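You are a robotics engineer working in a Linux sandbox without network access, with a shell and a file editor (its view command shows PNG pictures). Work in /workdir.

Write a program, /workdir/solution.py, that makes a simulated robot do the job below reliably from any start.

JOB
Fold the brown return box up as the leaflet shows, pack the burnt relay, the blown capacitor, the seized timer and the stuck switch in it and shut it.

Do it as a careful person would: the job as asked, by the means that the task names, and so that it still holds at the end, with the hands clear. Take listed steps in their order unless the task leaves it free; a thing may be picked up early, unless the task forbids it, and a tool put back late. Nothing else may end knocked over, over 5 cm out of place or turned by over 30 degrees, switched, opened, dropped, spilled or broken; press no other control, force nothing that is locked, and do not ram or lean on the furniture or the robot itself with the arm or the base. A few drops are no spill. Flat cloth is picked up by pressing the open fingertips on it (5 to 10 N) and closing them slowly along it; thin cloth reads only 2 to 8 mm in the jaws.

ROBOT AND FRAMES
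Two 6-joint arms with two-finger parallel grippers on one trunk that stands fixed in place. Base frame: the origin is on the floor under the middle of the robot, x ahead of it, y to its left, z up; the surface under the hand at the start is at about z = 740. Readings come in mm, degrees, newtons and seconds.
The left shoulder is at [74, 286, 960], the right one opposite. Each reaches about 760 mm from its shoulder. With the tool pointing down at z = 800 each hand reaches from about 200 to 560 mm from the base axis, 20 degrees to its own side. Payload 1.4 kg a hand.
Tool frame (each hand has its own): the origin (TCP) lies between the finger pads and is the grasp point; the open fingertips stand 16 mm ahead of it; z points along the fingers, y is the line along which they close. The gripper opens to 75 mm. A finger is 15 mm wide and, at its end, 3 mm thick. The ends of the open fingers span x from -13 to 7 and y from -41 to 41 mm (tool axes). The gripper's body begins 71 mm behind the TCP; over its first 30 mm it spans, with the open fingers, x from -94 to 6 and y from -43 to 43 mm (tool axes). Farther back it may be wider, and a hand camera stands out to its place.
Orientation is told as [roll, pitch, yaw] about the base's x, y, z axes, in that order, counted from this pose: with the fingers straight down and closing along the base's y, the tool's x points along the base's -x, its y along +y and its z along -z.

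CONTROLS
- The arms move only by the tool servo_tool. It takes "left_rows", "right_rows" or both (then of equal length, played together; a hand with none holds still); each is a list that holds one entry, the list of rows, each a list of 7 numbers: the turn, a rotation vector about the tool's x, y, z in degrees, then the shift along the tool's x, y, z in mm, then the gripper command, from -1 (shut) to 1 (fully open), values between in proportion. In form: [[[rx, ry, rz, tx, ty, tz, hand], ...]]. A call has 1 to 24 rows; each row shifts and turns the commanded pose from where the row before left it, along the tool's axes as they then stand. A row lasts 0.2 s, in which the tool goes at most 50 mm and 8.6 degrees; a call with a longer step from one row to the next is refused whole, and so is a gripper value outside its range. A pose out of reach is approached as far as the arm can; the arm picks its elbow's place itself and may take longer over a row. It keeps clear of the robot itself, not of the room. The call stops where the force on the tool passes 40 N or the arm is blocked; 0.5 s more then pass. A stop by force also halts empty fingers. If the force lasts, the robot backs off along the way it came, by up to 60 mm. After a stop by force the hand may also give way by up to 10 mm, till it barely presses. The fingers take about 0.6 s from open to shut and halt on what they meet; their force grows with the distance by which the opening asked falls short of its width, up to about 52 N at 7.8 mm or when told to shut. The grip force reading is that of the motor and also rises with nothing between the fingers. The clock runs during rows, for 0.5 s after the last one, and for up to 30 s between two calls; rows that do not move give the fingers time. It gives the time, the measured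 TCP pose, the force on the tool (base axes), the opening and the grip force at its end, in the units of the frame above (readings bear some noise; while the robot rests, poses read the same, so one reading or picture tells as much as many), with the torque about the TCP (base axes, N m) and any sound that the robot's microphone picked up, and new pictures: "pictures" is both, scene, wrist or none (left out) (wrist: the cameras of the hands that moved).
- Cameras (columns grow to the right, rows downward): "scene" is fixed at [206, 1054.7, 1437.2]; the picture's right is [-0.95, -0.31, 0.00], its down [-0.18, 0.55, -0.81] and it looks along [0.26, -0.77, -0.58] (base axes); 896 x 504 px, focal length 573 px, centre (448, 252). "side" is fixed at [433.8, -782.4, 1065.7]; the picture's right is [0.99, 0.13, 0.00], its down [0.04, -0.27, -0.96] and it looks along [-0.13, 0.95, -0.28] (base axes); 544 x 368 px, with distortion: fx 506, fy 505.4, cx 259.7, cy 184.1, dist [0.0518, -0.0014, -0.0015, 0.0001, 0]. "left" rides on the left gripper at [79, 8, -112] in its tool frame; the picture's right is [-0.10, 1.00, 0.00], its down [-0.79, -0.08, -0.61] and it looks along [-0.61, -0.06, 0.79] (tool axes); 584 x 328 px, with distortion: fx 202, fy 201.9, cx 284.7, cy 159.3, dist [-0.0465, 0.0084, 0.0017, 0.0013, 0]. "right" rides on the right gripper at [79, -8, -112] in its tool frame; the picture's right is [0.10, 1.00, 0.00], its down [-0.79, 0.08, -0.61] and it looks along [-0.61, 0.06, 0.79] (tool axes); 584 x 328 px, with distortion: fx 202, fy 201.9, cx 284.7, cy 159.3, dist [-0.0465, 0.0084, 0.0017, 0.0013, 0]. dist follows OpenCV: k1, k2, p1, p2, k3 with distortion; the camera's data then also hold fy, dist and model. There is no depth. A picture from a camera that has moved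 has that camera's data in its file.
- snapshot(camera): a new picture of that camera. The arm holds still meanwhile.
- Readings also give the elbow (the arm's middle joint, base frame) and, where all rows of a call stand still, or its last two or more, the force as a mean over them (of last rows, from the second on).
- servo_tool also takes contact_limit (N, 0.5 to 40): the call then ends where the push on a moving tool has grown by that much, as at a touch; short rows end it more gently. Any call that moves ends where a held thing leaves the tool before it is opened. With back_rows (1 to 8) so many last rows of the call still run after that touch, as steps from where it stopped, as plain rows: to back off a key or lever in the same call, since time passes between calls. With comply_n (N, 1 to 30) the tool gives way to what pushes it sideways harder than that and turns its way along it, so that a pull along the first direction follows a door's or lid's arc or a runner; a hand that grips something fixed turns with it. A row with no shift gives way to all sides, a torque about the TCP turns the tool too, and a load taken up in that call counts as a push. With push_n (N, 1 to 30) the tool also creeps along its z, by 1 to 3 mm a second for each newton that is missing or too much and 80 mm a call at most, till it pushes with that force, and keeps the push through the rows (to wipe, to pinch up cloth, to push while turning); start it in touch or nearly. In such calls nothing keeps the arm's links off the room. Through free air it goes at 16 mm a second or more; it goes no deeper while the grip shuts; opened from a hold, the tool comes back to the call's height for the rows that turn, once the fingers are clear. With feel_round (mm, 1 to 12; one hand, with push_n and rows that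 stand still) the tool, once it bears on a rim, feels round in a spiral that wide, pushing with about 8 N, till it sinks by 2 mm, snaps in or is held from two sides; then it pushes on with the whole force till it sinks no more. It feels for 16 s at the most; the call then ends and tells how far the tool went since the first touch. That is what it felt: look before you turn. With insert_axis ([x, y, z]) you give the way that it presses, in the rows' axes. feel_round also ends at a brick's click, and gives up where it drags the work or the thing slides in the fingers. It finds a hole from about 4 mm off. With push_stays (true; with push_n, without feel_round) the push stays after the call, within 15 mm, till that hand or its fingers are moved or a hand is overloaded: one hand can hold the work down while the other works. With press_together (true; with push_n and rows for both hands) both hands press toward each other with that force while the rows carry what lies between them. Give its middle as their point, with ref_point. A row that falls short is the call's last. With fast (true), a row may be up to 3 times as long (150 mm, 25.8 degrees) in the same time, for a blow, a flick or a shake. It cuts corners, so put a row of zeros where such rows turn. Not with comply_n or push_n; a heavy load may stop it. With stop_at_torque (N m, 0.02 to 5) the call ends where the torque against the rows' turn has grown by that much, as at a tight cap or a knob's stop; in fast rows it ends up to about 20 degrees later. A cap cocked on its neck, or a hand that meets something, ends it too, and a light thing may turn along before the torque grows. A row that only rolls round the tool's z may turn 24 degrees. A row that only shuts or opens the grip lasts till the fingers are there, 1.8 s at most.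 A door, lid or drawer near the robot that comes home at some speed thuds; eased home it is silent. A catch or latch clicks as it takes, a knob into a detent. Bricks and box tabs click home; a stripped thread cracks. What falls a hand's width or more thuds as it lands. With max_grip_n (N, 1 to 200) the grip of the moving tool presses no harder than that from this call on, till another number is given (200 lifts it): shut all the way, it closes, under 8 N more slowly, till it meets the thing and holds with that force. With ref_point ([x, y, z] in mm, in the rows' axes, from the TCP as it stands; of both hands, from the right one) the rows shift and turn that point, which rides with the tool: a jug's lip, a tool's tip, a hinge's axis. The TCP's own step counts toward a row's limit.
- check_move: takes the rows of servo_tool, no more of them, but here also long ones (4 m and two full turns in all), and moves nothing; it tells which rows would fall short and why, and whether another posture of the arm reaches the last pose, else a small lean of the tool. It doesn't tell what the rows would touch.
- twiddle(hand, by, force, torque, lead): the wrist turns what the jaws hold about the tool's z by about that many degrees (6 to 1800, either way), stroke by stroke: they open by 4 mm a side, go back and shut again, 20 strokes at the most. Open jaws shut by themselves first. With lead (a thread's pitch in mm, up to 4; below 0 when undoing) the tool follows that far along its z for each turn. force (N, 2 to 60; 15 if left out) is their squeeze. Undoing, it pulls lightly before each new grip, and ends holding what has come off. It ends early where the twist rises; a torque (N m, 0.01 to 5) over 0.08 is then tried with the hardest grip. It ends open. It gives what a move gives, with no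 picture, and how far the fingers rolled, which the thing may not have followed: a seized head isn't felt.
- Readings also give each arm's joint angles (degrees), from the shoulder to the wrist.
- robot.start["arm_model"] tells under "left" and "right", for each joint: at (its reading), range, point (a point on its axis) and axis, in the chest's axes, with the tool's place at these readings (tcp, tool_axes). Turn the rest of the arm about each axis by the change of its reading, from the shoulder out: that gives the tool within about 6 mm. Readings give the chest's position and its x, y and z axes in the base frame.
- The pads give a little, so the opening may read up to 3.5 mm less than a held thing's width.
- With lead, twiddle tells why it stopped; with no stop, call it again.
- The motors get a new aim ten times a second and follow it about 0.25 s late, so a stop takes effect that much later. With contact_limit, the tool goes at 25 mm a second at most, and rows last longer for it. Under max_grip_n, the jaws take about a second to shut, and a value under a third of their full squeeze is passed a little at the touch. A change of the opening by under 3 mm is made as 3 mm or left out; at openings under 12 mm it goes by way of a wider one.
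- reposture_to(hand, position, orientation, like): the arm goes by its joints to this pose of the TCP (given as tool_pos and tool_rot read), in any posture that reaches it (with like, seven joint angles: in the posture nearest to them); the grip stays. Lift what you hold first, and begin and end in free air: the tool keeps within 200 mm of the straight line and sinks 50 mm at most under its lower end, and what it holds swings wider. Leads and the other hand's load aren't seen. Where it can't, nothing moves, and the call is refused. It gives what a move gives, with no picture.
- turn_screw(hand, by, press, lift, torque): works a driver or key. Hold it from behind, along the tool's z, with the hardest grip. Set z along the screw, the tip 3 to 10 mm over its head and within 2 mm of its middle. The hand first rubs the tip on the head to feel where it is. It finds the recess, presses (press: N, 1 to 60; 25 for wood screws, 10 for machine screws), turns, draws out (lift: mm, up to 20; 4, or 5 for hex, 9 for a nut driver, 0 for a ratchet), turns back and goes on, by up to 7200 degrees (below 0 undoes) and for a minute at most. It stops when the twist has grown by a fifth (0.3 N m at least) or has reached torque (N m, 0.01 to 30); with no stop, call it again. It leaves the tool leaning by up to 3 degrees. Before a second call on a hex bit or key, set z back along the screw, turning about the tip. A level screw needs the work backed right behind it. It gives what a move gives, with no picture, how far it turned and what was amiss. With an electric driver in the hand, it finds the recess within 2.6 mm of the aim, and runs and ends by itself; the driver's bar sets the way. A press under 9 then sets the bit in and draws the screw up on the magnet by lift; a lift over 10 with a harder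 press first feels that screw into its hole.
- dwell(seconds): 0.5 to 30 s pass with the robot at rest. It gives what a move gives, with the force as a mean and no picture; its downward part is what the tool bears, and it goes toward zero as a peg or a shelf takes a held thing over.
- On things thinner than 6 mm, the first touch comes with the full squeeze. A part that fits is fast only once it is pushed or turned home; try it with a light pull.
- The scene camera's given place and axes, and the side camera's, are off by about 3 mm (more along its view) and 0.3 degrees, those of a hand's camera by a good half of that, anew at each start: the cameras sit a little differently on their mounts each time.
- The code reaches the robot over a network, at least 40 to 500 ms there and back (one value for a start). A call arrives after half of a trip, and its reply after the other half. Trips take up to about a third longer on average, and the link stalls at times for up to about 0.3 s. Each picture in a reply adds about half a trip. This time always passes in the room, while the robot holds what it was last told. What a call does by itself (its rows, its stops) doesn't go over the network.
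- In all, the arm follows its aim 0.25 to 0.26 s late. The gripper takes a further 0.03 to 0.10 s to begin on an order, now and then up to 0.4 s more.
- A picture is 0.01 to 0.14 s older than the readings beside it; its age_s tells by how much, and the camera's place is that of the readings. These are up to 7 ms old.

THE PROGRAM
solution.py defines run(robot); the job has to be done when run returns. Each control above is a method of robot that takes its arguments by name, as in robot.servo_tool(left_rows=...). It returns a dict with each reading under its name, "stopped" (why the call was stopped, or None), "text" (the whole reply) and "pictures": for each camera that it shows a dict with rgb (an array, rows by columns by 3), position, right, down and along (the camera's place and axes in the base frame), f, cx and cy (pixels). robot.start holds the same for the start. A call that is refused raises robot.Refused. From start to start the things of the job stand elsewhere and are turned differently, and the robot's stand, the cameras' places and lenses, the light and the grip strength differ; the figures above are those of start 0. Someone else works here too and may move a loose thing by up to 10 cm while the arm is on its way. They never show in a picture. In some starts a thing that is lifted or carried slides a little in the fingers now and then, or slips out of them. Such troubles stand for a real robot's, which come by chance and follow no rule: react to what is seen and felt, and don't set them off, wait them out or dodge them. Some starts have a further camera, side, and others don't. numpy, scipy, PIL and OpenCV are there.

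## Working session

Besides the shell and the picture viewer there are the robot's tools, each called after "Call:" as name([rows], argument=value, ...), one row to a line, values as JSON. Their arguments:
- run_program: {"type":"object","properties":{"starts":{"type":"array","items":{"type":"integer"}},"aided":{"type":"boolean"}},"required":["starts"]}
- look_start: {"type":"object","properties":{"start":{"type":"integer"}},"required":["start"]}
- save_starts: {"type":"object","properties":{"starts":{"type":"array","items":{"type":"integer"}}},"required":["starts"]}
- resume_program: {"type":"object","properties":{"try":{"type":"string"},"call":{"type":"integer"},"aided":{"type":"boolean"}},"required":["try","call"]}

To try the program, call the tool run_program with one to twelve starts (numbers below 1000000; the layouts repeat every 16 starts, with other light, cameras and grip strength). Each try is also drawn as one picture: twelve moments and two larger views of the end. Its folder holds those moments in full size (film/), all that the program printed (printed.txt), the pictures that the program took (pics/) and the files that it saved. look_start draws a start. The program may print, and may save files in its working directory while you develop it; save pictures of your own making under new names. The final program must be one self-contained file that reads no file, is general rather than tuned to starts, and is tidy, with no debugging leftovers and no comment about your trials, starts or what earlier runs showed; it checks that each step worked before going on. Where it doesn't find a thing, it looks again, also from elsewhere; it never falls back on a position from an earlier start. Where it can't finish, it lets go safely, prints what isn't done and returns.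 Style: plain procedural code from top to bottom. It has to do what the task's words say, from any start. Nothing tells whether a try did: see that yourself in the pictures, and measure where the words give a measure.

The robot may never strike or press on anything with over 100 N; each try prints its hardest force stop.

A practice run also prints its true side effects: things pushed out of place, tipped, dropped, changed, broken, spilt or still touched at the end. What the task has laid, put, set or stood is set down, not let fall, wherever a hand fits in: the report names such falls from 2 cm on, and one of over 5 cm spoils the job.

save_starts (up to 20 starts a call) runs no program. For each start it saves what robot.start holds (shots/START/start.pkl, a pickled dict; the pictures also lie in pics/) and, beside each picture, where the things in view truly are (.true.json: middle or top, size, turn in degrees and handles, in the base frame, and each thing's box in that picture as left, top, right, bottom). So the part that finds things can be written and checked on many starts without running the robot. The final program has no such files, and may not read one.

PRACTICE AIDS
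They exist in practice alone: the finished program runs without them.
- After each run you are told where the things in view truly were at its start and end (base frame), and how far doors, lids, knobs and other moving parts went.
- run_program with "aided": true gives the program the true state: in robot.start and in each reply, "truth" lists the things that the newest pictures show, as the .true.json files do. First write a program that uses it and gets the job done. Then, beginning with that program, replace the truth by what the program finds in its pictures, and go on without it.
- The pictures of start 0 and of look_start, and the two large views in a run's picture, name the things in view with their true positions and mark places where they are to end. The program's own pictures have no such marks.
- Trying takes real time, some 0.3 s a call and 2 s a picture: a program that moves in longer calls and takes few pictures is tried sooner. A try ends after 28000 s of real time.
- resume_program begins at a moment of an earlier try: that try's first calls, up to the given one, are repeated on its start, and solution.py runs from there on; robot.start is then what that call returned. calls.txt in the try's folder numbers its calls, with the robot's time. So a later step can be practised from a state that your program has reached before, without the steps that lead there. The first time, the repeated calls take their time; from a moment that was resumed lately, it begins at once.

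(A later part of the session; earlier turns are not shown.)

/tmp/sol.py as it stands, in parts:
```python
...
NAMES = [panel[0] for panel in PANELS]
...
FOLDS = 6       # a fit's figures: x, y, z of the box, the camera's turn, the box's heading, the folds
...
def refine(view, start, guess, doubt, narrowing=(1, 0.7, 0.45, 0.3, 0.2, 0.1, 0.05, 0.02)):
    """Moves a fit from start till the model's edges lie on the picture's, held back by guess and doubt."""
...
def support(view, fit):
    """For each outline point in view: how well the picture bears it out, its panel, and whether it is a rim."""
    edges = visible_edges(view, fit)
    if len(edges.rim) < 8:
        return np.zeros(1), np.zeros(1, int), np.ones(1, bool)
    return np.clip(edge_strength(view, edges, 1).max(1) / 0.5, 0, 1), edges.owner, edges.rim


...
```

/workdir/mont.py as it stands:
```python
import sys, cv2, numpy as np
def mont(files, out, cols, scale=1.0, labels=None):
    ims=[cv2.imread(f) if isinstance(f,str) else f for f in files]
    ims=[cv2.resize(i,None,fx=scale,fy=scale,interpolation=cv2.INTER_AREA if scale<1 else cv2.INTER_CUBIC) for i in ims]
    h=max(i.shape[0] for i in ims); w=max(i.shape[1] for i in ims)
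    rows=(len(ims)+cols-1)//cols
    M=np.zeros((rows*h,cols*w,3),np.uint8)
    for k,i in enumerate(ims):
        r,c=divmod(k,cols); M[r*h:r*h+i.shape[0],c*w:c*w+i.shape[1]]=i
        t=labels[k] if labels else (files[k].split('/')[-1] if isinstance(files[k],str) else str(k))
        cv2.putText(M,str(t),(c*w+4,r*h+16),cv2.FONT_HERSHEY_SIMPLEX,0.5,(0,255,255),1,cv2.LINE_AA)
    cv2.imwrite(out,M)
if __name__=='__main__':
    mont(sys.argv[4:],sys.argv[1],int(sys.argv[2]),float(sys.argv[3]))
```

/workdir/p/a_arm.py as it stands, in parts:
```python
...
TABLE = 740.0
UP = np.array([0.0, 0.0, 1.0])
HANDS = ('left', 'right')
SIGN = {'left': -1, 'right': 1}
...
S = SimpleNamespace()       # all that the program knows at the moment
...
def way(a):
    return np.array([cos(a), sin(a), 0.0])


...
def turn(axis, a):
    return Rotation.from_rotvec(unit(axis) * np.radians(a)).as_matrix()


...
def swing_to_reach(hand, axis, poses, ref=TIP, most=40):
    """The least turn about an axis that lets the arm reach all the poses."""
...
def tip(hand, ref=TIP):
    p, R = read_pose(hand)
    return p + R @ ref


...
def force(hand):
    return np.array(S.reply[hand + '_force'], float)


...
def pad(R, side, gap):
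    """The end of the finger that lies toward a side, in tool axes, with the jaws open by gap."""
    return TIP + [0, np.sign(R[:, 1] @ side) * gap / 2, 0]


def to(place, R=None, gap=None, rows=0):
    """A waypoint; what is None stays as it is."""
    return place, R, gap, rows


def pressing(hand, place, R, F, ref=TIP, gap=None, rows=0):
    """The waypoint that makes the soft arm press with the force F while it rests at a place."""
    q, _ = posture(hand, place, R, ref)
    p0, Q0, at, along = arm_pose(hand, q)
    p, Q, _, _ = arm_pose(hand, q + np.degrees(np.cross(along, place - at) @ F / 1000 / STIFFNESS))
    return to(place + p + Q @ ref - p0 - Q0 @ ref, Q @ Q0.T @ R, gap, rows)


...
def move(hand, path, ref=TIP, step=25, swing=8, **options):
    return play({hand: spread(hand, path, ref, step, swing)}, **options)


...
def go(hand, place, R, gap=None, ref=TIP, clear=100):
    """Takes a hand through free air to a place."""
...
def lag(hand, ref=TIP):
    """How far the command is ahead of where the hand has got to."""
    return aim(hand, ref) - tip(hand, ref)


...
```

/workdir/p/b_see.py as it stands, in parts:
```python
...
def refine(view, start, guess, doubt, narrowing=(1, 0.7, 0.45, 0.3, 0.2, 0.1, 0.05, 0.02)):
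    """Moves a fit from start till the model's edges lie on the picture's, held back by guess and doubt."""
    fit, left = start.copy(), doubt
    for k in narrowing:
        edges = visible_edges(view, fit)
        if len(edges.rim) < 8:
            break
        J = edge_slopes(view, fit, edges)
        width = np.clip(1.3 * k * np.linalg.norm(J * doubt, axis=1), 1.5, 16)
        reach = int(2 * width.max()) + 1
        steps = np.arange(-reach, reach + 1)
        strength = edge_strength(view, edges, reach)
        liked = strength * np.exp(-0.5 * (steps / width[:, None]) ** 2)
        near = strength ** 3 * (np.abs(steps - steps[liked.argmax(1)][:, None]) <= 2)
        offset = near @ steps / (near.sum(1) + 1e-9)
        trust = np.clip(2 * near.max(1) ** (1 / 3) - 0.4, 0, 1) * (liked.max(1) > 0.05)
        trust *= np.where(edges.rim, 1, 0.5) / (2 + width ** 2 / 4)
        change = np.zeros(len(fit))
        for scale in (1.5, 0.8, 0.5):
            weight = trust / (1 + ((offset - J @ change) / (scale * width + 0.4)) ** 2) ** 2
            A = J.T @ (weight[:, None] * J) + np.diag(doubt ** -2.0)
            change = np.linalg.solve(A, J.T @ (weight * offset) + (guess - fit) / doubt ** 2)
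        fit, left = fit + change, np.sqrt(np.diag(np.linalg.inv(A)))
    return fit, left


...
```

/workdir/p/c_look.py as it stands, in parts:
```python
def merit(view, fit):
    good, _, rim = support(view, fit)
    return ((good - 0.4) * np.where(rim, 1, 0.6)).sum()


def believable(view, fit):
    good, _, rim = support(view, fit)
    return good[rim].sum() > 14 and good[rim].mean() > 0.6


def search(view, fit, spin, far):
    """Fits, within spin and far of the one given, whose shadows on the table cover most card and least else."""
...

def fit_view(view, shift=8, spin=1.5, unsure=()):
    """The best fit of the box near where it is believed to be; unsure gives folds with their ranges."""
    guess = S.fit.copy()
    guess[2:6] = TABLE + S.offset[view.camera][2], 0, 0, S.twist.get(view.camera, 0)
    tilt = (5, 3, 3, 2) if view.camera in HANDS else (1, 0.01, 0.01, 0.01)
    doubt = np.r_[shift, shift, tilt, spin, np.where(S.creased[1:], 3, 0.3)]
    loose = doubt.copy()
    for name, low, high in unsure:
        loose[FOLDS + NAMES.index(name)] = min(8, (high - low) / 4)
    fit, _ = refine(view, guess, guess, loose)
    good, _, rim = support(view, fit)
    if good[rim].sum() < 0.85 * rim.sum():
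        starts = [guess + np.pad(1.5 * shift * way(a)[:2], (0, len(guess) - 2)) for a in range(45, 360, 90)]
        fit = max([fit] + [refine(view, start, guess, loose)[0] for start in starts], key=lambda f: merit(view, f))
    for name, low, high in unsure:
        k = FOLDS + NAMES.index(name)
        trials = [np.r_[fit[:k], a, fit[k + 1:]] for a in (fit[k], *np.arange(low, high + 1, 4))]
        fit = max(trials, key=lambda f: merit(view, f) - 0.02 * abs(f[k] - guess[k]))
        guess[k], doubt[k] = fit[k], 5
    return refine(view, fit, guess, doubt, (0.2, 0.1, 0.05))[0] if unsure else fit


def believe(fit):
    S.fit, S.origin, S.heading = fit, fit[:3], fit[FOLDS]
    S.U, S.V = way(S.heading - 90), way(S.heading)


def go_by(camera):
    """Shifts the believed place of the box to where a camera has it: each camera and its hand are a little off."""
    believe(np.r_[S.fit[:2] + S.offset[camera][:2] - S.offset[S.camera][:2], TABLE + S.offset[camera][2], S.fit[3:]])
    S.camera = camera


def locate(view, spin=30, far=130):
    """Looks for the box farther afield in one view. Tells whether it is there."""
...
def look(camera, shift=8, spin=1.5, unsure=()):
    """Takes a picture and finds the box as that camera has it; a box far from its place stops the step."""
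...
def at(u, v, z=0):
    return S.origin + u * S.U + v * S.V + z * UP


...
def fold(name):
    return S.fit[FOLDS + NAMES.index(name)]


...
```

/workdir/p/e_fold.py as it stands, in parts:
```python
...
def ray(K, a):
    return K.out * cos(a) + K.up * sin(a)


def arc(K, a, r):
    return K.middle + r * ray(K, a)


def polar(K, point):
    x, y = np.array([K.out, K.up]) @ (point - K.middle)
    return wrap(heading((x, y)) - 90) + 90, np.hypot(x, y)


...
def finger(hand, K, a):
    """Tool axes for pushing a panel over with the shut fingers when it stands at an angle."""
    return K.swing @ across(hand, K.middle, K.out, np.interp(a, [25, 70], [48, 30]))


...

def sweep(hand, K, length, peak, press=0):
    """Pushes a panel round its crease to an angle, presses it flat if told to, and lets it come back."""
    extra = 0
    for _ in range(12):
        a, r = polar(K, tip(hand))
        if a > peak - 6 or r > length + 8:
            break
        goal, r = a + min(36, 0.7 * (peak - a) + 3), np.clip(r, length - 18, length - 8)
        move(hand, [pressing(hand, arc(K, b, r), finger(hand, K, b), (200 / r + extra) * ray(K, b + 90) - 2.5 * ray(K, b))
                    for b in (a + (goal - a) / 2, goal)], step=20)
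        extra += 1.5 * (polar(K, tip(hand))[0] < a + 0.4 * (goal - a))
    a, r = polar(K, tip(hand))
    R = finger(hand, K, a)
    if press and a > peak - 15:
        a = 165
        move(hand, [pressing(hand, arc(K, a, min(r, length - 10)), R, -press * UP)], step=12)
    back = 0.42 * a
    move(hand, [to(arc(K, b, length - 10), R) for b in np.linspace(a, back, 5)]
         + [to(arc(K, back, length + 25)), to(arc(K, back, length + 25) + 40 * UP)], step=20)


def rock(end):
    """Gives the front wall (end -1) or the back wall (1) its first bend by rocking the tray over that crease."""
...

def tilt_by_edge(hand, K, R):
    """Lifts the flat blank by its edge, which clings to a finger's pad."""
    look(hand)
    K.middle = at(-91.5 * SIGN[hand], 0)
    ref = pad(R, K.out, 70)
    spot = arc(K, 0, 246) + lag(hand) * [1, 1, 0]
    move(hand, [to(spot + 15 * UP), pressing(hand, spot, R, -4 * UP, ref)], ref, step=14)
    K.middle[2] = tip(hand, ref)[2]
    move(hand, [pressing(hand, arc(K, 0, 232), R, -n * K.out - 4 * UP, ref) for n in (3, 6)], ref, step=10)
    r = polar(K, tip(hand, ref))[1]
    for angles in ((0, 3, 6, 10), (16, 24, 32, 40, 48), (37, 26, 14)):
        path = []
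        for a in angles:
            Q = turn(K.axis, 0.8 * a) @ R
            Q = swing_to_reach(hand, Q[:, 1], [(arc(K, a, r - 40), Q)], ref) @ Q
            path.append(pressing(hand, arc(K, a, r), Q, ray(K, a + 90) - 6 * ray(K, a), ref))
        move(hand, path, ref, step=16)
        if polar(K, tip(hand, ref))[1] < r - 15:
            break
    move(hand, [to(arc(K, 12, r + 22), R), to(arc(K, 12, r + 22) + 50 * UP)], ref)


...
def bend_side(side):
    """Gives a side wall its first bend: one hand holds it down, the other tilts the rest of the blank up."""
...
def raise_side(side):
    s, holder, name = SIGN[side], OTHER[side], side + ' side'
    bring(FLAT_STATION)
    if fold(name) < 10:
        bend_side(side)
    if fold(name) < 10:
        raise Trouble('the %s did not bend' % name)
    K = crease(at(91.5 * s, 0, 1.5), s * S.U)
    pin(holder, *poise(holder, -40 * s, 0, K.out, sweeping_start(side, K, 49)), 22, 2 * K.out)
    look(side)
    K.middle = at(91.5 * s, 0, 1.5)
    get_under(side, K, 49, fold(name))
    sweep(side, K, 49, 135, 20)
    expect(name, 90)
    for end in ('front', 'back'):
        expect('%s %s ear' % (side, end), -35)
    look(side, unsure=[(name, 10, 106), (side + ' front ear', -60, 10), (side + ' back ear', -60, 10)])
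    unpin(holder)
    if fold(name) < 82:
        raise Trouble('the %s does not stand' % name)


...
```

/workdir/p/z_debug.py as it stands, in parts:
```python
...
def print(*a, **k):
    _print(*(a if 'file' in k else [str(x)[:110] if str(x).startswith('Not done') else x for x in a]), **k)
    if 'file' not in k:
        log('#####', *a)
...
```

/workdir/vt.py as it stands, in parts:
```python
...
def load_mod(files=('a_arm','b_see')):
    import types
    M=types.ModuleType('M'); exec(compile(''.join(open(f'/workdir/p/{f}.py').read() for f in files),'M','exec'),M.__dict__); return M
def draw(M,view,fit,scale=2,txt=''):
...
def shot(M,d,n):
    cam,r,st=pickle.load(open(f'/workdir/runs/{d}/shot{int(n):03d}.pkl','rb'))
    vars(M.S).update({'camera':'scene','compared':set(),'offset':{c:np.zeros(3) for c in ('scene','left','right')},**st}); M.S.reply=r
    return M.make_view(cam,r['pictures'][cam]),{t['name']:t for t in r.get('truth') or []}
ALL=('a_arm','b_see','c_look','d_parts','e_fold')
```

```bash
cd /workdir; grep -n "def " src/fold.py; sed -n 1,130p src/fold.py
```

```text
1:def other(h): return 'left' if h=='right' else 'right'
4:    def __init__(s,c,out,up=UP): s.c,s.out,s.up=np.asarray(c,float),unit(out),unit(up)
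5:    def rad(s,a): return s.out*cs(a)[0]+s.up*cs(a)[1]
6:    def tan(s,a): return s.rad(a+90)
7:    def at(s,a,r): return s.c+r*s.rad(a)
8:    def polar(s,p): d=p-s.c; return np.degrees(np.arctan2(d@s.up,d@s.out)),np.hypot(d@s.up,d@s.out)
9:def across(h,p,d,lean=0,toward=None):
14:def hold(h,p,toward,F=24,lean=28,side=(0,0,0)):
17:def lift(h,K,L,N=11,T=3.8,top=50,lean=7,name=''):
27:def overfold(h,K,L,M=0.3,a0=15,lean=30):
29:    def pt(a): return K.at(a,L+3)+12*dn if a<90-lean+14 else K.at(a+5,L-11)
30:    def F(a): return M*1000/(L-4)*np.interp(a,[10,90,180],[0.5,0.9,1.3])*K.tan(a)-np.interp(a,[0,30,70],[5,5,0])*K.rad(a)
38:def ear(h,s,f,end=185):
41:    def w(a): return push(h,K.at(min(a,170)-12,42),R,np.interp(a,[-40,0,90,170,200],[0,1.2,2,3,6])*K.tan(min(a,170)))
45:def carry(h,local,R,o,yaw,via=None):
54:def ear(h,s,f,a0=-25,end=165,r=38):
57:    def R(a): return rot(ax,a-80)@mid
64:    def w(a): return push(h,K.at(a,r),R(a),1.0*K.tan(a))
68:def roll(h,u=0):
71:    def pt(a): return K.at(a,106)+12*dn if a<45 else K.at(a,np.interp(a,[45,70],[94,86]))
73:    def w(a,F): return push(h,T.at(a,38),across(h,K.c,K.out,np.interp(a,[100,170],[30,0])),F*T.tan(a))
77:    def c(v,z,op,F): return push(h,B(u,-81.7+v,z),R,F,g=jaw(op))
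86:def roll(h,u=0):
89:    def pt(a): return K.at(a,106)+12*dn if a<45 else K.at(a,np.interp(a,[45,70],[94,86]))
91:    def c(v,z,op,tilt,fv,fz):
107:def lift(h,K,L,N=12,T=3.8,top=40,lean=7):
117:def overfold(h,K,L,peak=150,M=0.3,a0=15,lean=30):
119:    def pt(a): return K.at(a,L+3)+12*dn if a<90-lean+14 else K.at(a+5,L-11)
120:    def F(a): return M*1000/(L-4)*np.interp(a,[10,90,180],[0.5,0.9,1.3])*K.tan(a)-np.interp(a,[0,30,70],[5,5,0])*K.rad(a)
125:def lift(h,K,L,N=15,lean=7,n=1):
137:def lift(h,K,L,N=12,lean=5,down=16):
148:def unhold(o,w): mv(o,[(w[0]-15*UP,w[1]),(w[0]+60*UP,w[1])])
149:def tilt(h,K,L,N=6,lean=16,top=38,op=70,pics=None):
155:    def w(a): return push(h,K.at(a,r)+dz,R,-N*K.rad(a)+1.0*K.tan(a),ref)
162:def kink(h,s,peak=35):
168:    def w(a): Q=rot(S.U,-a); return (c+Q@(p-c)+e,Q@R)
172:def flapfold(h,K,L,holdat,peak=175,M=0.3,name=''):
174:    def RR(lean): return across(h,K.at(0,L),K.out,lean)
181:    def lean(a): return np.interp(a,[20,70],[50,30])
182:    def pt(a):
184:    def F(a): return M*1000/(L-4)*np.interp(a,[10,90,180],[0.5,0.9,1.3])*K.tan(a)-np.interp(a,[0,30,70],[4,4,0])*K.rad(a)
191:def force(h): return np.array(S.r[h+'_force'],float)
192:def track(h,path,ref=TIP,Fmax=18,pictures=None,log=None):
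199:def flapfold(h,K,L,holdat,peak=175,a0=0):
201:    def RR(lean): return across(h,K.at(0,L),K.out,lean)
203:    def lean(a): return np.interp(a,[20,70],[50,30])
204:    def pt(a):
213:    def path(A): return [(pt(a),P@RR(lean(a))) for a in A]
220:def flapfold(h,K,L,holdat,peak=170,a0=0,r=26):
222:    def RR(lean): return across(h,K.at(0,L),K.out,lean)
224:    def lean(a): return np.interp(a,[20,70],[50,30])
225:    def pt(a):
232:    def path(A): return [(pt(a),P@RR(lean(a))) for a in A]
239:def lidpt(u,a,r,off=0):
243:def shut():
257:def kink(h,s,peak=35,lean0=None):
262:    def w(a): Q=rot(S.U,-a); return (c+Q@(p-c)+e,Q@R)
266:def flapfold(h,find,L,holdat,peak=170,r=26):
268:    def RR(lean): return across(h,K.at(0,L),K.out,lean)
270:    def lean(a): return np.interp(a,[20,70],[50,30])
271:    def pt(a):
278:    def path(A): return [(pt(a),P@RR(lean(a))) for a in A]
290:def shut():
305:def pin(h,at,toward,F=14,lean=26,above=25):
308:def unpin(h,at,w,up=70): mv(h,[(at-5*UP,w[1]),(at+up*UP,w[1])],step=25)
309:def pinchear(h,s):
314:def kink(h,s,peak=55,lean0=30,F=9):
318:    def w(a,F): Q=rot(S.U,-a); return push(h,c+Q@(p-c),Q@R,-F*UP)
322:def lp(b,l,r,off=3):
325:def now(n): return S.T[n]['now'] if n in S.T else 20
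326:def shut():
def other(h): return 'left' if h=='right' else 'right'
class Hinge:
    """crease through the point c; 'out' points along the flat panel, 'up' is where it folds to"""
    def __init__(s,c,out,up=UP): s.c,s.out,s.up=np.asarray(c,float),unit(out),unit(up)
    def rad(s,a): return s.out*cs(a)[0]+s.up*cs(a)[1]
    def tan(s,a): return s.rad(a+90)
    def at(s,a,r): return s.c+r*s.rad(a)
    def polar(s,p): d=p-s.c; return np.degrees(np.arctan2(d@s.up,d@s.out)),np.hypot(d@s.up,d@s.out)
def across(h,p,d,lean=0,toward=None):
    """fingers down and closing along d"""
    az=np.degrees(np.arctan2(p[1]+(300 if h=='right' else -300),p[0]-60))
    y=(np.degrees(np.arctan2(d[1],d[0]))-90-az+90)%180-90+az
    return ori(y,lean,-d if toward is None else toward)
def hold(h,p,toward,F=24,lean=28,side=(0,0,0)):
    R=pitched(h,across(h,p,toward,lean,toward),toward,[p+80*UP,p+30*np.asarray(toward)-30*UP])
    return (p+25*UP,R,-1),[(p,),push(h,p,R,-F*UP+np.asarray(side,float))]
def lift(h,K,L,N=11,T=3.8,top=50,lean=7,name=''):
    R=across(h,K.at(0,L),K.out,lean); ref=gap(h,np.sign(R[:,1]@K.out),75); p=K.at(0,L+10)
    go(**{h:(p+20*UP,R,1),h[0]+'ref':ref},clear=800)
    mv(h,[(p,),push(h,p,R,-3*UP,ref)],ref,step=8); z0=tip(h,ref)[2]; dz=(z0-K.c[2])*UP
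    mv(h,[push(h,K.at(0,L+2)+dz,R,-3*K.out-2*UP,ref),push(h,K.at(0,L+2)+dz,R,-N*K.out-2*UP,ref)],ref,step=8,pictures='wrist'); sh('engaged z0=%.1f'%z0,h,ref)
    r=(tip(h,ref)-K.c)@K.out
    path=[push(h,K.at(a,r)+dz,R,-N*np.interp(a,[0,30,50],[1,1,0.7])*K.rad(a)+T*np.interp(a,[0,8,50],[0.3,1,1.4])*K.tan(a),ref) for a in (0,4,8,14,20,30,40,50) if a<=top]
    mv(h,path,ref,step=8,pictures='wrist'); sh('lifted',h,ref); a,r=K.polar(tip(h,ref)-dz); print('   polar',a,r)
    mv(h,[push(h,K.at(b,L+1)+dz,R,-3*K.rad(b),ref) for b in (a,a*0.6)]+[(K.at(a*0.6,L+20)+dz,R),(K.at(a*0.6,L+20)+30*UP,R,-1)],ref,step=12,pictures='wrist'); sh('rest',h,ref)
    return r>L-5 and a>20
def overfold(h,K,L,M=0.3,a0=15,lean=30):
    R=across(h,K.at(0,L),K.out,lean); dn=K.rad(180+90-lean+14)
    def pt(a): return K.at(a,L+3)+12*dn if a<90-lean+14 else K.at(a+5,L-11)
    def F(a): return M*1000/(L-4)*np.interp(a,[10,90,180],[0.5,0.9,1.3])*K.tan(a)-np.interp(a,[0,30,70],[5,5,0])*K.rad(a)
    p=pt(a0); p[2]=max(p[2],743)
    go(**{h:(p+15*K.out+20*UP,R,-1)},clear=790); mv(h,[(p+15*K.out,),(p,)],step=6)
    mv(h,[push(h,pt(a),R,F(a)) for a in range(a0+5,91,10)],step=8,pictures='wrist'); sh('fold90',h); print('   polar',K.polar(tip(h)))
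    mv(h,[push(h,pt(a),R,F(a)) for a in range(100,141,10)],step=8,pictures='wrist'); sh('fold140',h); print('   polar',K.polar(tip(h)))
    mv(h,[push(h,pt(a),R,F(a)) for a in range(150,171,10)],step=8,pictures='wrist'); sh('fold170',h); print('   polar',K.polar(tip(h)))
    mv(h,[push(h,pt(170),R,-20*UP)],step=6,pictures='both'); sh('press',h)
    mv(h,[(K.at(a,L-8),R) for a in (160,140,120,100,80)]+[(K.at(70,L+30),)],step=10,pictures='wrist'); sh('free',h)
def ear(h,s,f,end=185):
    K=Hinge(B(s*91.5,f*78.3,27),f*S.V,-s*S.U); R=ori(S.yaw,10 if f<0 else 5,S.V)
    go(**{h:(K.at(-70,42),R,-1)},clear=815)
    def w(a): return push(h,K.at(min(a,170)-12,42),R,np.interp(a,[-40,0,90,170,200],[0,1.2,2,3,6])*K.tan(min(a,170)))
    mv(h,[w(a) for a in range(-50,91,20)],step=10,pictures='wrist'); sh('ear90',h); print('   polar',K.polar(tip(h)))
    mv(h,[w(a) for a in (110,130,150,170,end)],step=10,pictures='wrist'); sh('ear170',h); print('   polar',K.polar(tip(h)))
    mv(h,[(K.at(a,42),R) for a in (140,120,100,80,60)]+[(K.at(60,42)+50*UP,)],step=12,pictures='wrist'); sh('free',h)
def carry(h,local,R,o,yaw,via=None):
    """grip a wall at the box point 'local' and slide the box to o, yaw"""
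    p=B(*local); go(**{h:(p+35*UP,R,jaw(40))},clear=830); mv(h,[(p,)],step=12); settle(h,p,n=1)
    mv(h,[(ctip(h),None,-1,1)],max_grip_n=20); print('grip',S.r[h+'_opening'],S.r[h+'_finger_force'])
    d=p-S.o; path=[]
    for k in np.linspace(0,1,9)[1:]:
        Q=rot(UP,(yaw-S.yaw)*max(0,(k-0.25)/0.75)); path.append((S.o+(o-S.o)*min(1,k*2)+Q@d+UP,Q@R))
    mv(h,path,step=12,turn=4); settle(h,path[-1][0],n=1)
    mv(h,[(ctip(h),None,jaw(30),1),(ctip(h)+50*UP,)],pictures='scene')
def ear(h,s,f,a0=-25,end=165,r=38):
    K=Hinge(B(s*91.5,f*78.3,30),f*S.V,-s*S.U)
    mid=across(h,K.at(80,r),K.tan(80)); ax=np.cross(K.out,K.up)
    def R(a): return rot(ax,a-80)@mid
    b=a0
    while solve(h,K.at(a0,r),R(b))[1]>0.5 and b<40: b+=5
    print('start',b,'end',solve(h,K.at(end,r),R(end))[1])
    b+=3
    go(**{h:(K.at(a0,r)+35*UP,R(b),jaw(45))},clear=815); mv(h,[(K.at(a0,r),)],step=12)
    mv(h,[(K.at(b,r),None,-1,3)],max_grip_n=25,pictures='wrist'); sh('grip',h)
    def w(a): return push(h,K.at(a,r),R(a),1.0*K.tan(a))
    mv(h,[w(a) for a in range(b+10,91,15)],step=10,turn=7,pictures='wrist'); sh('ear90',h); print('   polar',K.polar(tip(h)))
    mv(h,[w(a) for a in (105,120,135,150,end)],step=10,turn=7,pictures='wrist'); sh('ear170',h); print('   polar',K.polar(tip(h)))
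    mv(h,[(K.at(a,r),R(a)) for a in (140,120,100,85)]+[(K.at(85,r),None,jaw(25),1),(K.at(85,r)+45*UP,)],step=12,turn=8,pictures='wrist'); sh('free',h)
def roll(h,u=0):
    K=Hinge(B(u,-81.7,1.5),-S.V); T=Hinge(B(u,-80,52),-S.V)
    R=across(h,K.c,K.out,30); dn=K.rad(180+74)
    def pt(a): return K.at(a,106)+12*dn if a<45 else K.at(a,np.interp(a,[45,70],[94,86]))
    mv(h,[push(h,pt(a),R,np.interp(a,[10,90],[1.6,3.3])*K.tan(a)-np.interp(a,[0,30,60],[2,2,0])*K.rad(a)) for a in range(20,91,10)],step=10,pictures='wrist'); sh('up',h)
    def w(a,F): return push(h,T.at(a,38),across(h,K.c,K.out,np.interp(a,[100,170],[30,0])),F*T.tan(a))
    mv(h,[w(105,5),w(120,6),w(135,7)],step=8,pictures='wrist'); sh('135',h)
    mv(h,[w(150,7),w(165,7),w(178,7)],step=8,pictures='both'); sh('180',h)
    R=across(h,K.c,K.out); 
    def c(v,z,op,F): return push(h,B(u,-81.7+v,z),R,F,g=jaw(op))
    mv(h,[c(19,55,46,-7*UP)+(4,)],pictures='wrist'); sh('open',h)
    mv(h,[c(17,40,42,-7*UP)],step=4,pictures='wrist'); sh('down',h)
    mv(h,[c(14,30,32,-6*UP)],step=3,pictures='wrist',max_grip_n=200); sh('down',h)
    mv(h,[c(9,22,22,-5*UP)],step=3,pictures='wrist'); sh('down',h)
    mv(h,[c(5,18,12,-4*UP)],step=3,pictures='wrist'); sh('down',h); print(S.r[h+'_finger_force'])
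    mv(h,[c(3,18,5,-4*UP)+(4,)],pictures='wrist'); sh('pinch',h); print(S.r[h+'_finger_force'])
    mv(h,[c(3,20,30,0*UP)+(4,)],pictures='wrist'); sh('let go',h)
    mv(h,[c(3,20,70,0*UP)+(4,),c(3,90,70,0*UP)],pictures='both'); sh('let go',h)
def roll(h,u=0):
    K=Hinge(B(u,-81.7,1.5),-S.V)
    R=across(h,K.c,K.out,50); dn=K.rad(180+54)
    def pt(a): return K.at(a,106)+12*dn if a<45 else K.at(a,np.interp(a,[45,70],[94,86]))
    mv(h,[push(h,pt(a),R,1.8*K.tan(a)-np.interp(a,[0,30,60],[2,2,0])*K.rad(a)) for a in range(20,71,10)],step=10,pictures='wrist'); sh('up',h)
    def c(v,z,op,tilt,fv,fz):
        """outer fingertip at v, z from the crease"""
        Q=across(h,K.c,K.out,tilt); p=B(u,-81.7+v,z)+op/2*(S.V*cs(tilt)[0]+UP*cs(tilt)[1])
        return push(h,p,Q,fv*S.V+fz*UP,g=jaw(op))
    mv(h,[c(-60,40,56,50,1.5,0)+(4,),c(-36,44,56,50,2,0)],step=8,pictures='wrist'); sh('open',h)
    mv(h,[c(-18,42,56,50,3,-1),c(-3,36,56,50,4,-2)],step=8,pictures='wrist'); sh('backed',h)
    mv(h,[c(-3,36,50,25,4,-4)],step=8,pictures='wrist'); sh('turn',h)
    mv(h,[c(-3,35,44,0,3,-5)],step=8,pictures='wrist'); sh('level',h)
    mv(h,[c(-3,28,44,0,1,-12)],step=4,pictures='wrist',max_grip_n=200); sh('down',h)
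    mv(h,[c(-3,20,39,0,0,-15)],step=4,pictures='wrist'); sh('down',h); print(S.r[h+'_finger_force'])
    mv(h,[c(-3,14,31,0,0,-15)],step=4,pictures='wrist'); sh('down',h); print(S.r[h+'_finger_force'])
    mv(h,[c(-3,12,26,0,0,-8)+(3,)],pictures='wrist'); sh('down',h); print(S.r[h+'_finger_force'])
    for op in (22,18,14,9,3):
        mv(h,[c(-3,12,op,0,0,0)+(3,)],pictures='wrist'); sh('pinch',h); print(S.r[h+'_finger_force'])
    mv(h,[c(-12,20,30,0,0,0)+(4,)],pictures='wrist'); sh('let go',h)
    mv(h,[c(-30,20,66,0,0,0)+(4,),c(-30,90,66,0,0,0)],pictures='both'); sh('let go',h)
def lift(h,K,L,N=12,T=3.8,top=40,lean=7):
    R=across(h,K.at(0,L),K.out,lean); ref=gap(h,np.sign(R[:,1]@K.out),75); p=K.at(0,L+12)
    go(**{h:(p+20*UP,R,1),h[0]+'ref':ref},clear=790)
    mv(h,[(p,),push(h,p,R,-3*UP,ref)],ref,step=8); z0=tip(h,ref)[2]; dz=(z0-K.c[2])*UP
    mv(h,[push(h,K.at(0,L+2)+dz,R,-3*K.out-2*UP,ref),push(h,K.at(0,L+2)+dz,R,-N*K.out-2*UP,ref)],ref,step=8); sh('engaged z0=%.1f'%z0,h,ref)
    r=(tip(h,ref)-K.c)@K.out
    path=[push(h,K.at(a,r)+dz,R,-N*K.rad(a)+T*np.interp(a,[0,8,50],[0.5,1,1.4])*K.tan(a),ref)+(1,) for a in (0,10,20,30,40) if a<=top]
    mv(h,path,ref,pictures='wrist'); sh('lifted',h,ref); a,r1=K.polar(tip(h,ref)-dz); print('   polar',a,r1,r)
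    mv(h,[push(h,K.at(b,L+1)+dz,R,-3*K.rad(b),ref) for b in (min(a,45),min(a,45)*0.6)]+[(K.at(min(a,45)*0.6,L+20)+dz,R),(K.at(min(a,45)*0.6,L+20)+30*UP,R)],ref,step=12,pictures='wrist'); sh('rest',h,ref)
    return r1>r-6 and a>25 and a<60
def overfold(h,K,L,peak=150,M=0.3,a0=15,lean=30):
    R=pitched(h,across(h,K.at(0,L),K.out,lean),K.out,[K.at(0,L)+60*UP,K.at(150,L+20)]); dn=K.rad(180+90-lean+14)
    def pt(a): return K.at(a,L+3)+12*dn if a<90-lean+14 else K.at(a+5,L-11)
    def F(a): return M*1000/(L-4)*np.interp(a,[10,90,180],[0.5,0.9,1.3])*K.tan(a)-np.interp(a,[0,30,70],[5,5,0])*K.rad(a)
    p=pt(a0); p[2]=max(p[2],743)
    go(**{h:(p+15*K.out+20*UP,R,-1)},clear=790); mv(h,[(p+15*K.out,),(p,)],step=6)
    mv(h,[push(h,pt(a),R,F(a)) for a in [*range(a0+5,peak-4,10),peak]],step=8,pictures='wrist'); sh('peak',h); print('   polar',K.polar(tip(h)))
    mv(h,[(K.at(a,L-8),R) for a in range(peak-10,int(peak*0.45),-20)]+[(K.at(peak*0.45,L+30),)],step=10,pictures='wrist'); sh('free',h)
def lift(h,K,L,N=15,lean=7,n=1):
    R=across(h,K.at(0,L),K.out,lean); ref=gap(h,np.sign(R[:,1]@K.out),75); p=K.at(0,L+12)
    R=pitched(h,R,K.out,[p+50*UP,p-50*K.out],ref)
    go(**{h:(p+20*UP,R,1),h[0]+'ref':ref},clear=790)
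    mv(h,[(p,),push(h,p,R,-3*UP,ref)],ref,step=8); z0=tip(h,ref)[2]; dz=(z0-K.c[2])*UP
    mv(h,[push(h,K.at(0,L+2)+dz,R,-3*K.out-2*UP,ref),push(h,K.at(0,L+2)+dz,R,-N*K.out-2*UP,ref)],ref,step=8); sh('engaged z0=%.1f'%z0,h,ref)
```

```bash
cd /workdir; sed -n 148,171p src/fold.py; sed -n 191,198p src/fold.py; sed -n 266,343p src/fold.py
```

```text
def unhold(o,w): mv(o,[(w[0]-15*UP,w[1]),(w[0]+60*UP,w[1])])
def tilt(h,K,L,N=6,lean=16,top=38,op=70,pics=None):
    R=across(h,K.at(0,L),K.out,lean); ref=gap(h,np.sign(R[:,1]@K.out),op); p=K.at(0,L+12)
    go(**{h:(p+20*UP,R,jaw(op)),h[0]+'ref':ref},clear=790)
    mv(h,[(p,),push(h,p,R,-3*UP,ref)],ref,step=8); z0=tip(h,ref)[2]; dz=(z0-K.c[2])*UP; e=K.at(0,L)+dz
    mv(h,[push(h,e,R,-3*K.out-4*UP,ref),push(h,e,R,-N*K.out-4*UP,ref)],ref,step=10); sh('engaged z0=%.1f'%z0,h,ref)
    r=(tip(h,ref)-K.c)@K.out
    def w(a): return push(h,K.at(a,r)+dz,R,-N*K.rad(a)+1.0*K.tan(a),ref)
    for A in ((0,3,6,10),(15,20,25),(30,34,top)):
        mv(h,[w(a) for a in A],ref,step=12,pictures=pics); sh('lifted',h,ref); a,r1=K.polar(tip(h,ref)-dz); print('   polar %.1f %.1f %.1f'%(a,r1,r))
        if r1<r-15: break
    b=A[-1]
    mv(h,[push(h,K.at(c,r)+dz,R,-0.6*N*K.rad(c),ref) for c in np.linspace(b,3,6)]+[(K.at(2,L+20)+dz,R),(K.at(2,L+20)+30*UP,R)],ref,step=15,pictures=pics); sh('rest',h,ref)
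    return r1>r-15
def kink(h,s,peak=35):
    """grip a side wall and rock the tray about the back crease, the lid resting on the table"""
    p=B(s*91.5,20,28); c=B(0,81.5,0); R=rot(S.U,peak/2)@across(h,p,S.U)
    go(**{h:(p-40*R[:,2],R,jaw(40))},clear=830); mv(h,[(p,)],step=12); settle(h,p,n=1)
    mv(h,[(ctip(h),None,-1,1)],max_grip_n=45); print('grip',S.r[h+'_opening'],S.r[h+'_finger_force'])
    e=ctip(h)-p
    def w(a): Q=rot(S.U,-a); return (c+Q@(p-c)+e,Q@R)
    mv(h,[w(a) for a in np.linspace(0,peak,5)[1:]],step=12,turn=5,pictures='both'); sh('kinked',h)
    mv(h,[w(a) for a in np.linspace(peak,0,5)[1:]],step=12,turn=5)
    mv(h,[(ctip(h),None,jaw(30),1),(ctip(h)-50*R[:,2],)],pictures='scene'); sh('rest',h)
def force(h): return np.array(S.r[h+'_force'],float)
def track(h,path,ref=TIP,Fmax=18,pictures=None,log=None):
    """follow (point, orientation) pairs, each command keeping the lead that the load needs"""
    for k,(p,R) in enumerate(path):
        lead=ctip(h,ref)-tip(h,ref); D=S.cmd[h][1]@pose(S.r,h)[1].T
        if np.linalg.norm(force(h))>Fmax: lead*=0.8
        mv(h,[(p+lead,D@R)],ref,step=20,turn=8,pictures=pictures if k==len(path)-1 else None)
        if log: print('     ',log(tip(h,ref)),force(h),ang())
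def flapfold(h,find,L,holdat,peak=170,r=26):
    o=other(h); K=find()
    def RR(lean): return across(h,K.at(0,L),K.out,lean)
    P=pitched(h,RR(30),K.out,[K.at(0,L+30)+30*UP,K.at(170,L+20)])@RR(30).T
    def lean(a): return np.interp(a,[20,70],[50,30])
    def pt(a):
        l=lean(a); return K.at(a,L+1)+(L+1-r)*np.interp(a,[15,45],[0.7,1])*K.rad(284-l) if a<104-l else K.at(a,r)-3*K.tan(a)
    w,hp=hold(o,holdat,K.out,F=14,lean=26); w=(w[0]+20*UP,)+w[1:]; R=P@RR(50)
    go(**{h:(K.at(0,L+25)+20*UP,R,-1),o:w},clear=830)
    track(h,[(K.at(0,L+10)+3*UP,R),(K.at(0,L-10)+2*UP,R)]); sh('under',h)
    track(o,[(holdat+z*UP,w[1]) for z in (20,6,-2)])
    mv(o,hp[1:],step=12,pictures="wrist"); sh("held",o); K=find()
    def path(A): return [(pt(a),P@RR(lean(a))) for a in A]
    T=4
    for k in range(18):
        a,d=K.polar(tip(h))
        if a>peak-12 or d>L+3: break
        a1=min(a+(22 if a>20 else 16),peak-5); d1=d+np.clip(r-d,-3,3); N=np.interp(a,[0,30,50,80],[1.5,1.5,4,1])*(d>r)
        mv(h,[push(h,K.at(a1,d1),P@RR(np.interp(a1,[30,70],[50,30])),T*K.tan(a1)-N*K.rad(a1))],step=20,turn=8)
        a,d=K.polar(tip(h)); T=np.clip(-force(h)@K.tan(a),0,9); print('   a=%.0f d=%.1f T=%.1f N=%.1f'%(a,d,T,force(h)@K.rad(a)),ang()[-22:])
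    R=P@RR(30)
    mv(h,[push(h,K.at(168,min(d,r+4)),R,-11*UP)],step=14,turn=8,pictures='wrist'); sh('peak',h)
    mv(h,[(K.at(a,L-10),R) for a in (160,140,120,100,80)]+[(K.at(76,L+30),),(K.at(76,L+30)+40*UP,)],step=20)
    mv(o,[(holdat-6*UP,w[1]),(holdat+90*UP,w[1])],step=25)
def shut():
    h='right'; g=B(-91.5,-40,33); Rg=rot(S.U,35)@across('left',g,S.U)
    R=pitched(h,across(h,B(87,220),S.U,50),S.U,[B(125,220,40),lidpt(55,45,110),lidpt(55,90,130)]); R2=across(h,B(87,0),S.U,20)
    go(left=(g-40*Rg[:,2],Rg,jaw(40)),right=(B(115,220,25),R,-1),clear=860); mv('left',[(g,)],step=12); settle('left',g,n=1)
    mv('left',[(ctip('left'),None,-1,1)],max_grip_n=30); print('grip',S.r['left_opening'])
    c=ctip('left'); mv('left',[(c+45*UP,)],step=15)
    track(h,[(B(90,220,8),R),(B(58,220,6),R)],pictures='scene'); sh('under',h); mv('left',[(c,)],step=15)
    mv(h,[(lidpt(55,a,90+a/3,14),R) for a in range(30,91,15)],step=15,pictures='both'); sh('90',h)
    mv(h,[(lidpt(50,a,120,6),R) for a in (105,120,135)],step=15,pictures='both'); sh('135',h)
    mv('left',[(ctip('left'),None,jaw(25),1),(ctip('left')-70*Rg[:,2],),(ctip('left')-70*Rg[:,2]-80*S.U,)],step=15); sh('left off',h)
    for a,u in ((150,35),(160,20),(170,5),(180,0)):
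        track(h,[(lidpt(u,a,125,2),R2)],pictures='scene'); sh(str(a),h)
    for F in (8,18):
        mv(h,[push(h,lidpt(0,180,135,2),R2,-F*UP)],step=10,pictures='scene'); sh('press',h)
    for z in (2,12,30,80): mv(h,[(lidpt(0,180,135,z),R2)],step=10,pictures='scene'); sh('off',h)
def pin(h,at,toward,F=14,lean=26,above=25):
    w,hp=hold(h,at,toward,F=F,lean=lean); go(**{h:(at+above*UP,w[1],-1)},clear=830)
    track(h,[(at+8*UP,w[1]),(at-2*UP,w[1])]); mv(h,hp[1:],step=12); return w
def unpin(h,at,w,up=70): mv(h,[(at-5*UP,w[1]),(at+up*UP,w[1])],step=25)
def pinchear(h,s):
    R=across(h,B(s*70,60),S.U); c=lambda u,v,z=25:B(s*u,v,z)
    go(**{h:(c(81,104,60),R,jaw(50))},clear=830); mv(h,[(c(81,104),),(c(81,56),)],step=12,pictures='wrist'); sh('pushed',h)
    mv(h,[(c(89,46),None,-1,5),(c(89,46),None,-1,3)],max_grip_n=30,pictures='wrist'); sh('pinched',h)
    mv(h,[(c(81,54),None,jaw(50),3),(c(81,98),),(c(81,98,70),)],step=15,pictures='wrist'); sh('free',h)
def kink(h,s,peak=55,lean0=30,F=9):
    p=B(s*91.5,35,28); c=B(0,81.5,0); R=rot(S.U,lean0)@across(h,p,S.U)
    go(**{h:(p-40*R[:,2],R,jaw(40))},clear=830); mv(h,[(p,)],step=15); settle(h,p,n=1)
    mv(h,[(ctip(h),None,-1,1)],max_grip_n=50); print('grip',S.r[h+'_opening'],S.r[h+'_finger_force'])
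    def w(a,F): Q=rot(S.U,-a); return push(h,c+Q@(p-c),Q@R,-F*UP)
    mv(h,[w(a,F*min(1,a/14)) for a in np.linspace(0,peak,5)[1:]],step=20,turn=8,pictures='scene'); sh('kinked',h)
    mv(h,[w(a,0) for a in np.linspace(peak,0,4)[1:]],step=20,turn=8)
    mv(h,[(ctip(h),None,jaw(30),1),(ctip(h)-50*R[:,2],)],pictures='scene'); sh('rest',h)
def lp(b,l,r,off=3):
    c=B(0,81.5,1.5)+49*(S.V*cs(b)[0]+UP*cs(b)[1]); a=b+l
    return c+r*(S.V*cs(a)[0]+UP*cs(a)[1])+off*(S.V*cs(a-90)[0]+UP*cs(a-90)[1])
def now(n): return S.T[n]['now'] if n in S.T else 20
def shut():
    h='left'; at=B(0,-35,3); w=pin('right',at,S.V,lean=30); frame()
    b,l=now('back wall'),now('lid'); R=across(h,B(0,200),S.V,50)
    e=lp(b,l,153,0); go(left=(e+30*S.V+5*UP,R,-1),clear=860); mv(h,[(e+15*S.V-22*UP,),(e-22*S.V-28*UP,)],step=15,pictures='scene'); sh('under',h)
    mv(h,[(lp(b+(90-b)*k,l,120,12-9*k),) for k in (0.2,0.4,0.6,0.8,1)],step=20,pictures='scene'); sh('up',h)
    mv(h,[(lp(90,l,120,25),),(lp(90,0,25,25),),(lp(90,0,20,3),),(lp(90,0,20,-18),)],step=20,pictures='scene'); sh('wall',h)
    mv(h,[(lp(90,0,60,70),)],step=20); unpin('right',at,w,90); snap(); sh('rest',h); frame()
    R1=across('right',B(0,-90),S.U,35,S.V); print(R1)
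    go(right=(B(0,-100,32),R1,1),clear=830); track('right',[(B(0,-92,32),R1)])
    b,l=now('back wall'),now('lid')
    mv(h,[(lp(b,l,55,15),)]+[(lp(b+(90-b)*k,l,55,0)-12*k*S.V,) for k in (0.3,0.6,1)],step=12,pictures='scene'); sh('90',h); sh('stop','right')
    for l in (25,45,60,72,82,90):
        mv(h,[push(h,lp(90,l,55,2),R,-3.5*S.V-2.5*cs(l)[1]*UP)],step=10,pictures='scene'); sh(str(l),h)
    mv(h,[push(h,lp(90,90,55,2),R,-5*S.V-12*UP)],step=10,pictures='scene'); sh('press',h)
    R1=across('right',B(0,-90),S.V,25,S.V); at=B(0,-55,53)
    mv(h,[push(h,lp(90,90,55,2),R,-3.5*S.V-10*UP)],step=10); mv('right',[(B(0,-120,40),),(B(0,-120,90),)]); w=pin('right',at,S.V,F=20,lean=20); snap(); sh('press2','right')
    mv(h,[(lp(90,90,55,0),R),(lp(90,90,40,70),R)],step=15,pictures='scene'); sh('left off',h)
    for z in (0,12,60): mv('right',[(at+z*UP,w[1])],step=12,pictures='scene'); sh('off','right')
```

```bash
cd /workdir; python3 - <<'EOF'
import re
def sub(f, a, b):
    s=open(f).read(); assert s.count(a)==1,(f,a[:40],s.count(a)); open(f,'w').write(s.replace(a,b))
def fn(f, name, new):
    s=open(f).read(); m=re.search(r'^def %s\(.*?(?=^\n\n(?:def |# ---|[A-Z_]+(?:, [A-Z_]+)* = |class )|\Z)'%name, s, re.S|re.M); assert m,name
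    open(f,'w').write(s[:m.start()]+new.strip('\n')+'\n'+s[m.end():])
open('ed.py','w').write('''import re
def sub(f, a, b):
    f='/workdir/p/'+f+'.py'; s=open(f).read(); assert s.count(a)==1,(f,a[:40],s.count(a)); open(f,'w').write(s.replace(a,b))
def fn(f, name, new):
    f='/workdir/p/'+f+'.py'; s=open(f).read(); m=re.search(r'^def %s\\(.*?(?=^\\n^\\n|\\Z)'%name, s, re.S|re.M); assert m,name
    open(f,'w').write(s[:m.start()]+(new.strip('\\n')+'\\n'+s[m.end():] if new else s[m.end()+2:]))
''')
EOF
cp -r p p_bak_2200; python3 - <<'EOF'
from ed import *
fn('e_fold','sweep','''
def sweep(hand, K, length, peak, press=0):
    """Pushes a panel round its crease to an angle, presses it flat if told to, and lets it come back."""
    push, lever = 4, length - 13
    for _ in range(14):
        a, r = polar(K, tip(hand))
        if a > peak - 8 or r > length + 8:
            break
        b = min(a + 26, peak)
        inward = np.interp(a, [30, 50, 80], [1.5, 3, 0]) * (r > lever)
        move(hand, [pressing(hand, arc(K, b, r + np.clip(lever - r, -3, 8)), finger(hand, K, b),
                             push * ray(K, (a + b) / 2 + 90) - inward * ray(K, b))], step=20)
        push = np.clip(-force(hand) @ ray(K, polar(K, tip(hand))[0] + 90), 3, 11)
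    a, r = polar(K, tip(hand))
    R = finger(hand, K, a)
    if press and a > peak - 15:
        a = 165
        move(hand, [pressing(hand, arc(K, a, min(r, length - 10)), R, -press * UP)], step=12)
    back = 0.42 * a
    move(hand, [to(arc(K, b, length - 10), R) for b in np.linspace(a, back, 5)]
         + [to(arc(K, back, length + 25)), to(arc(K, back, length + 25) + 40 * UP)], step=20)
''')
fn('e_fold','tilt_by_edge','''
def lift_edge(hand, K, R):
    """Lifts the flat blank by its edge, which clings to a finger's pad. Tells whether that held."""
    ref = pad(R, K.out, 70)
    spot = arc(K, 0, 247) + lag(hand) * [1, 1, 0]
    move(hand, [to(spot + 18 * UP), pressing(hand, spot, R, -4 * UP, ref)], ref, step=14)
    K.middle[2] = tip(hand, ref)[2]
    move(hand, [pressing(hand, arc(K, 0, 232), R, -n * K.out - 4 * UP, ref) for n in (3, 6)], ref, step=10)
    r, path = polar(K, tip(hand, ref))[1], []
    for a, roll in ((0, 0), (4, -4), (9, -8), (16, -6), (24, 0), (32, 7), (40, 14), (49, 22), (38, 12), (27, 4)):
        Q = turn(K.axis, roll) @ R
        Q = swing_to_reach(hand, Q[:, 1], [(arc(K, a, r - 40), Q)], ref) @ Q
        path.append(pressing(hand, arc(K, a, r), Q, ray(K, a + 90) - 6 * ray(K, a), ref))
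    move(hand, path[:8], ref, step=20)
    held = polar(K, tip(hand, ref))[1] > r - 15
    move(hand, path[8:] * held + [to(arc(K, 27, r + 22), R), to(arc(K, 22, r + 50))], ref)
    return held


def tilt_by_edge(hand, K, R):
    for _ in range(3):
        go(hand, at(120 * SIGN[hand], 0, 60), R, 70)
        look(hand)
        K.middle = at(-91.5 * SIGN[hand], 0)
        if lift_edge(hand, K, R):
            return
''')
sub('e_fold','''    if fold(name) < 10:
        bend_side(side)
    if fold(name) < 10:''','''    if fold(name) < 10:
        bend_side(side)
    if fold(name) < 7:''')
fn('c_look','fit_view','''
def fit_view(view, shift=8, spin=1.5, unsure=()):
    """The best fit of the box near where it is believed to be; unsure gives folds with their ranges."""
    guess = S.fit.copy()
    guess[2:6] = TABLE + S.offset[view.camera][2], 0, 0, S.twist.get(view.camera, 0)
    tilt = (5, 3, 3, 2) if view.camera in HANDS else (1, 0.01, 0.01, 0.01)
    doubt = np.r_[shift, shift, tilt, spin, np.where(S.creased[1:], 3, 0.3)]
    loose = doubt.copy()
    ranges = [(FOLDS + NAMES.index(name), low, high) for name, low, high in unsure]
    for k, low, high in ranges:
        loose[k] = min(8, (high - low) / 4)

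    def worth(fit):
        return merit(view, fit) - 0.5 * (((fit - guess) / doubt)[:FOLDS + 1] ** 2).sum() - 0.02 * np.abs(fit - guess).sum()

    def folded(fit, k, a):
        return np.r_[fit[:k], a, fit[k + 1:]]

    fit, _ = refine(view, guess, guess, loose)
    good, _, rim = support(view, fit)
    if good[rim].sum() < 0.88 * rim.sum():
        fits = [refine(view, guess + np.pad(1.5 * shift * way(a)[:2], (0, len(guess) - 2)), guess, loose)[0]
                for a in range(45, 360, 90)]
        fits += [refine(view, folded(guess, k, a), folded(guess, k, a), loose)[0]
                 for k, low, high in ranges[:1] for a in np.arange(low + 8, high, 20)]
        fit = max([fit] + fits, key=worth)
    for k, low, high in ranges:
        fit = max([folded(fit, k, a) for a in (fit[k], *np.arange(low, high + 1, 4))], key=worth)
        guess[k], doubt[k] = fit[k], 5
    return refine(view, fit, guess, doubt, (0.2, 0.1, 0.05))[0] if unsure else fit
''')
sub('b_see',"return fit, left","return fit")
sub('b_see',"fit, left = start.copy(), doubt","fit = start")
sub('b_see',"fit, left = fit + change, np.sqrt(np.diag(np.linalg.inv(A)))","fit = fit + change")
s=open('/workdir/p/c_look.py').read()
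s=s.replace("fit, _ = refine(view, guess, guess, loose)","fit = refine(view, guess, guess, loose)").replace("guess, loose)[0]\n","guess, loose)\n").replace("a), loose)[0]","a), loose)").replace("(0.2, 0.1, 0.05))[0]","(0.2, 0.1, 0.05))")
open('/workdir/p/c_look.py','w').write(s)
sub('c_look',"good[rim].mean() > 0.6","good[rim].mean() > 0.65")
EOF
cat > t12.py <<'EOF'
from vt import *
M=load_mod(ALL); S=M.S
v,T=shot(M,'050_start111',123)
t=time.time(); M.go_by('left'); f=M.fit_view(v,8,1.5,[('left side', 10, 106), ('left front ear', -60, 10), ('left back ear', -60, 10)]); print(f,time.time()-t); g,_,r=M.support(v,f); print(g[r].mean())
cv2.imwrite('v/a.png',draw(M,v,f))
for d,n in (('050_start101',158),('050_start101',162)):
    v,T=shot(M,d,n); print(M.locate(v,90,200), S.fit[:7]); g,_,r=M.support(v,S.fit); print(g[r].mean())
EOF
python3 t12.py; grep -h "good 0" runs/05*/log.txt runs/049*/log.txt | sed -E 's/.*good ([0-9.]+).*/\1/' | sort | head -20 | xargs
```

```text
[383.2  28.8 741.9  -3.1  -2.5  -6.    4.8  -0.   -0.   -0.   -0.1  -0.   -0.1  76.7  -7.8   0.1  -0.2   0.1   0.    0.1   0. ] 0.46619677543640137
0.8475897
False [413.5 282.2 741.4  -0.   -0.   -0.  143.8]
1.300057e-06
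False [507.6  66.7 740.    3.5   5.5  -3.7 196.4]
0.0009724123
0.16 0.72 0.79 0.82 0.84 0.85 0.85 0.88 0.88 0.89 0.89 0.89 0.90 0.90 0.91 0.91 0.91 0.92 0.92 0.92
```

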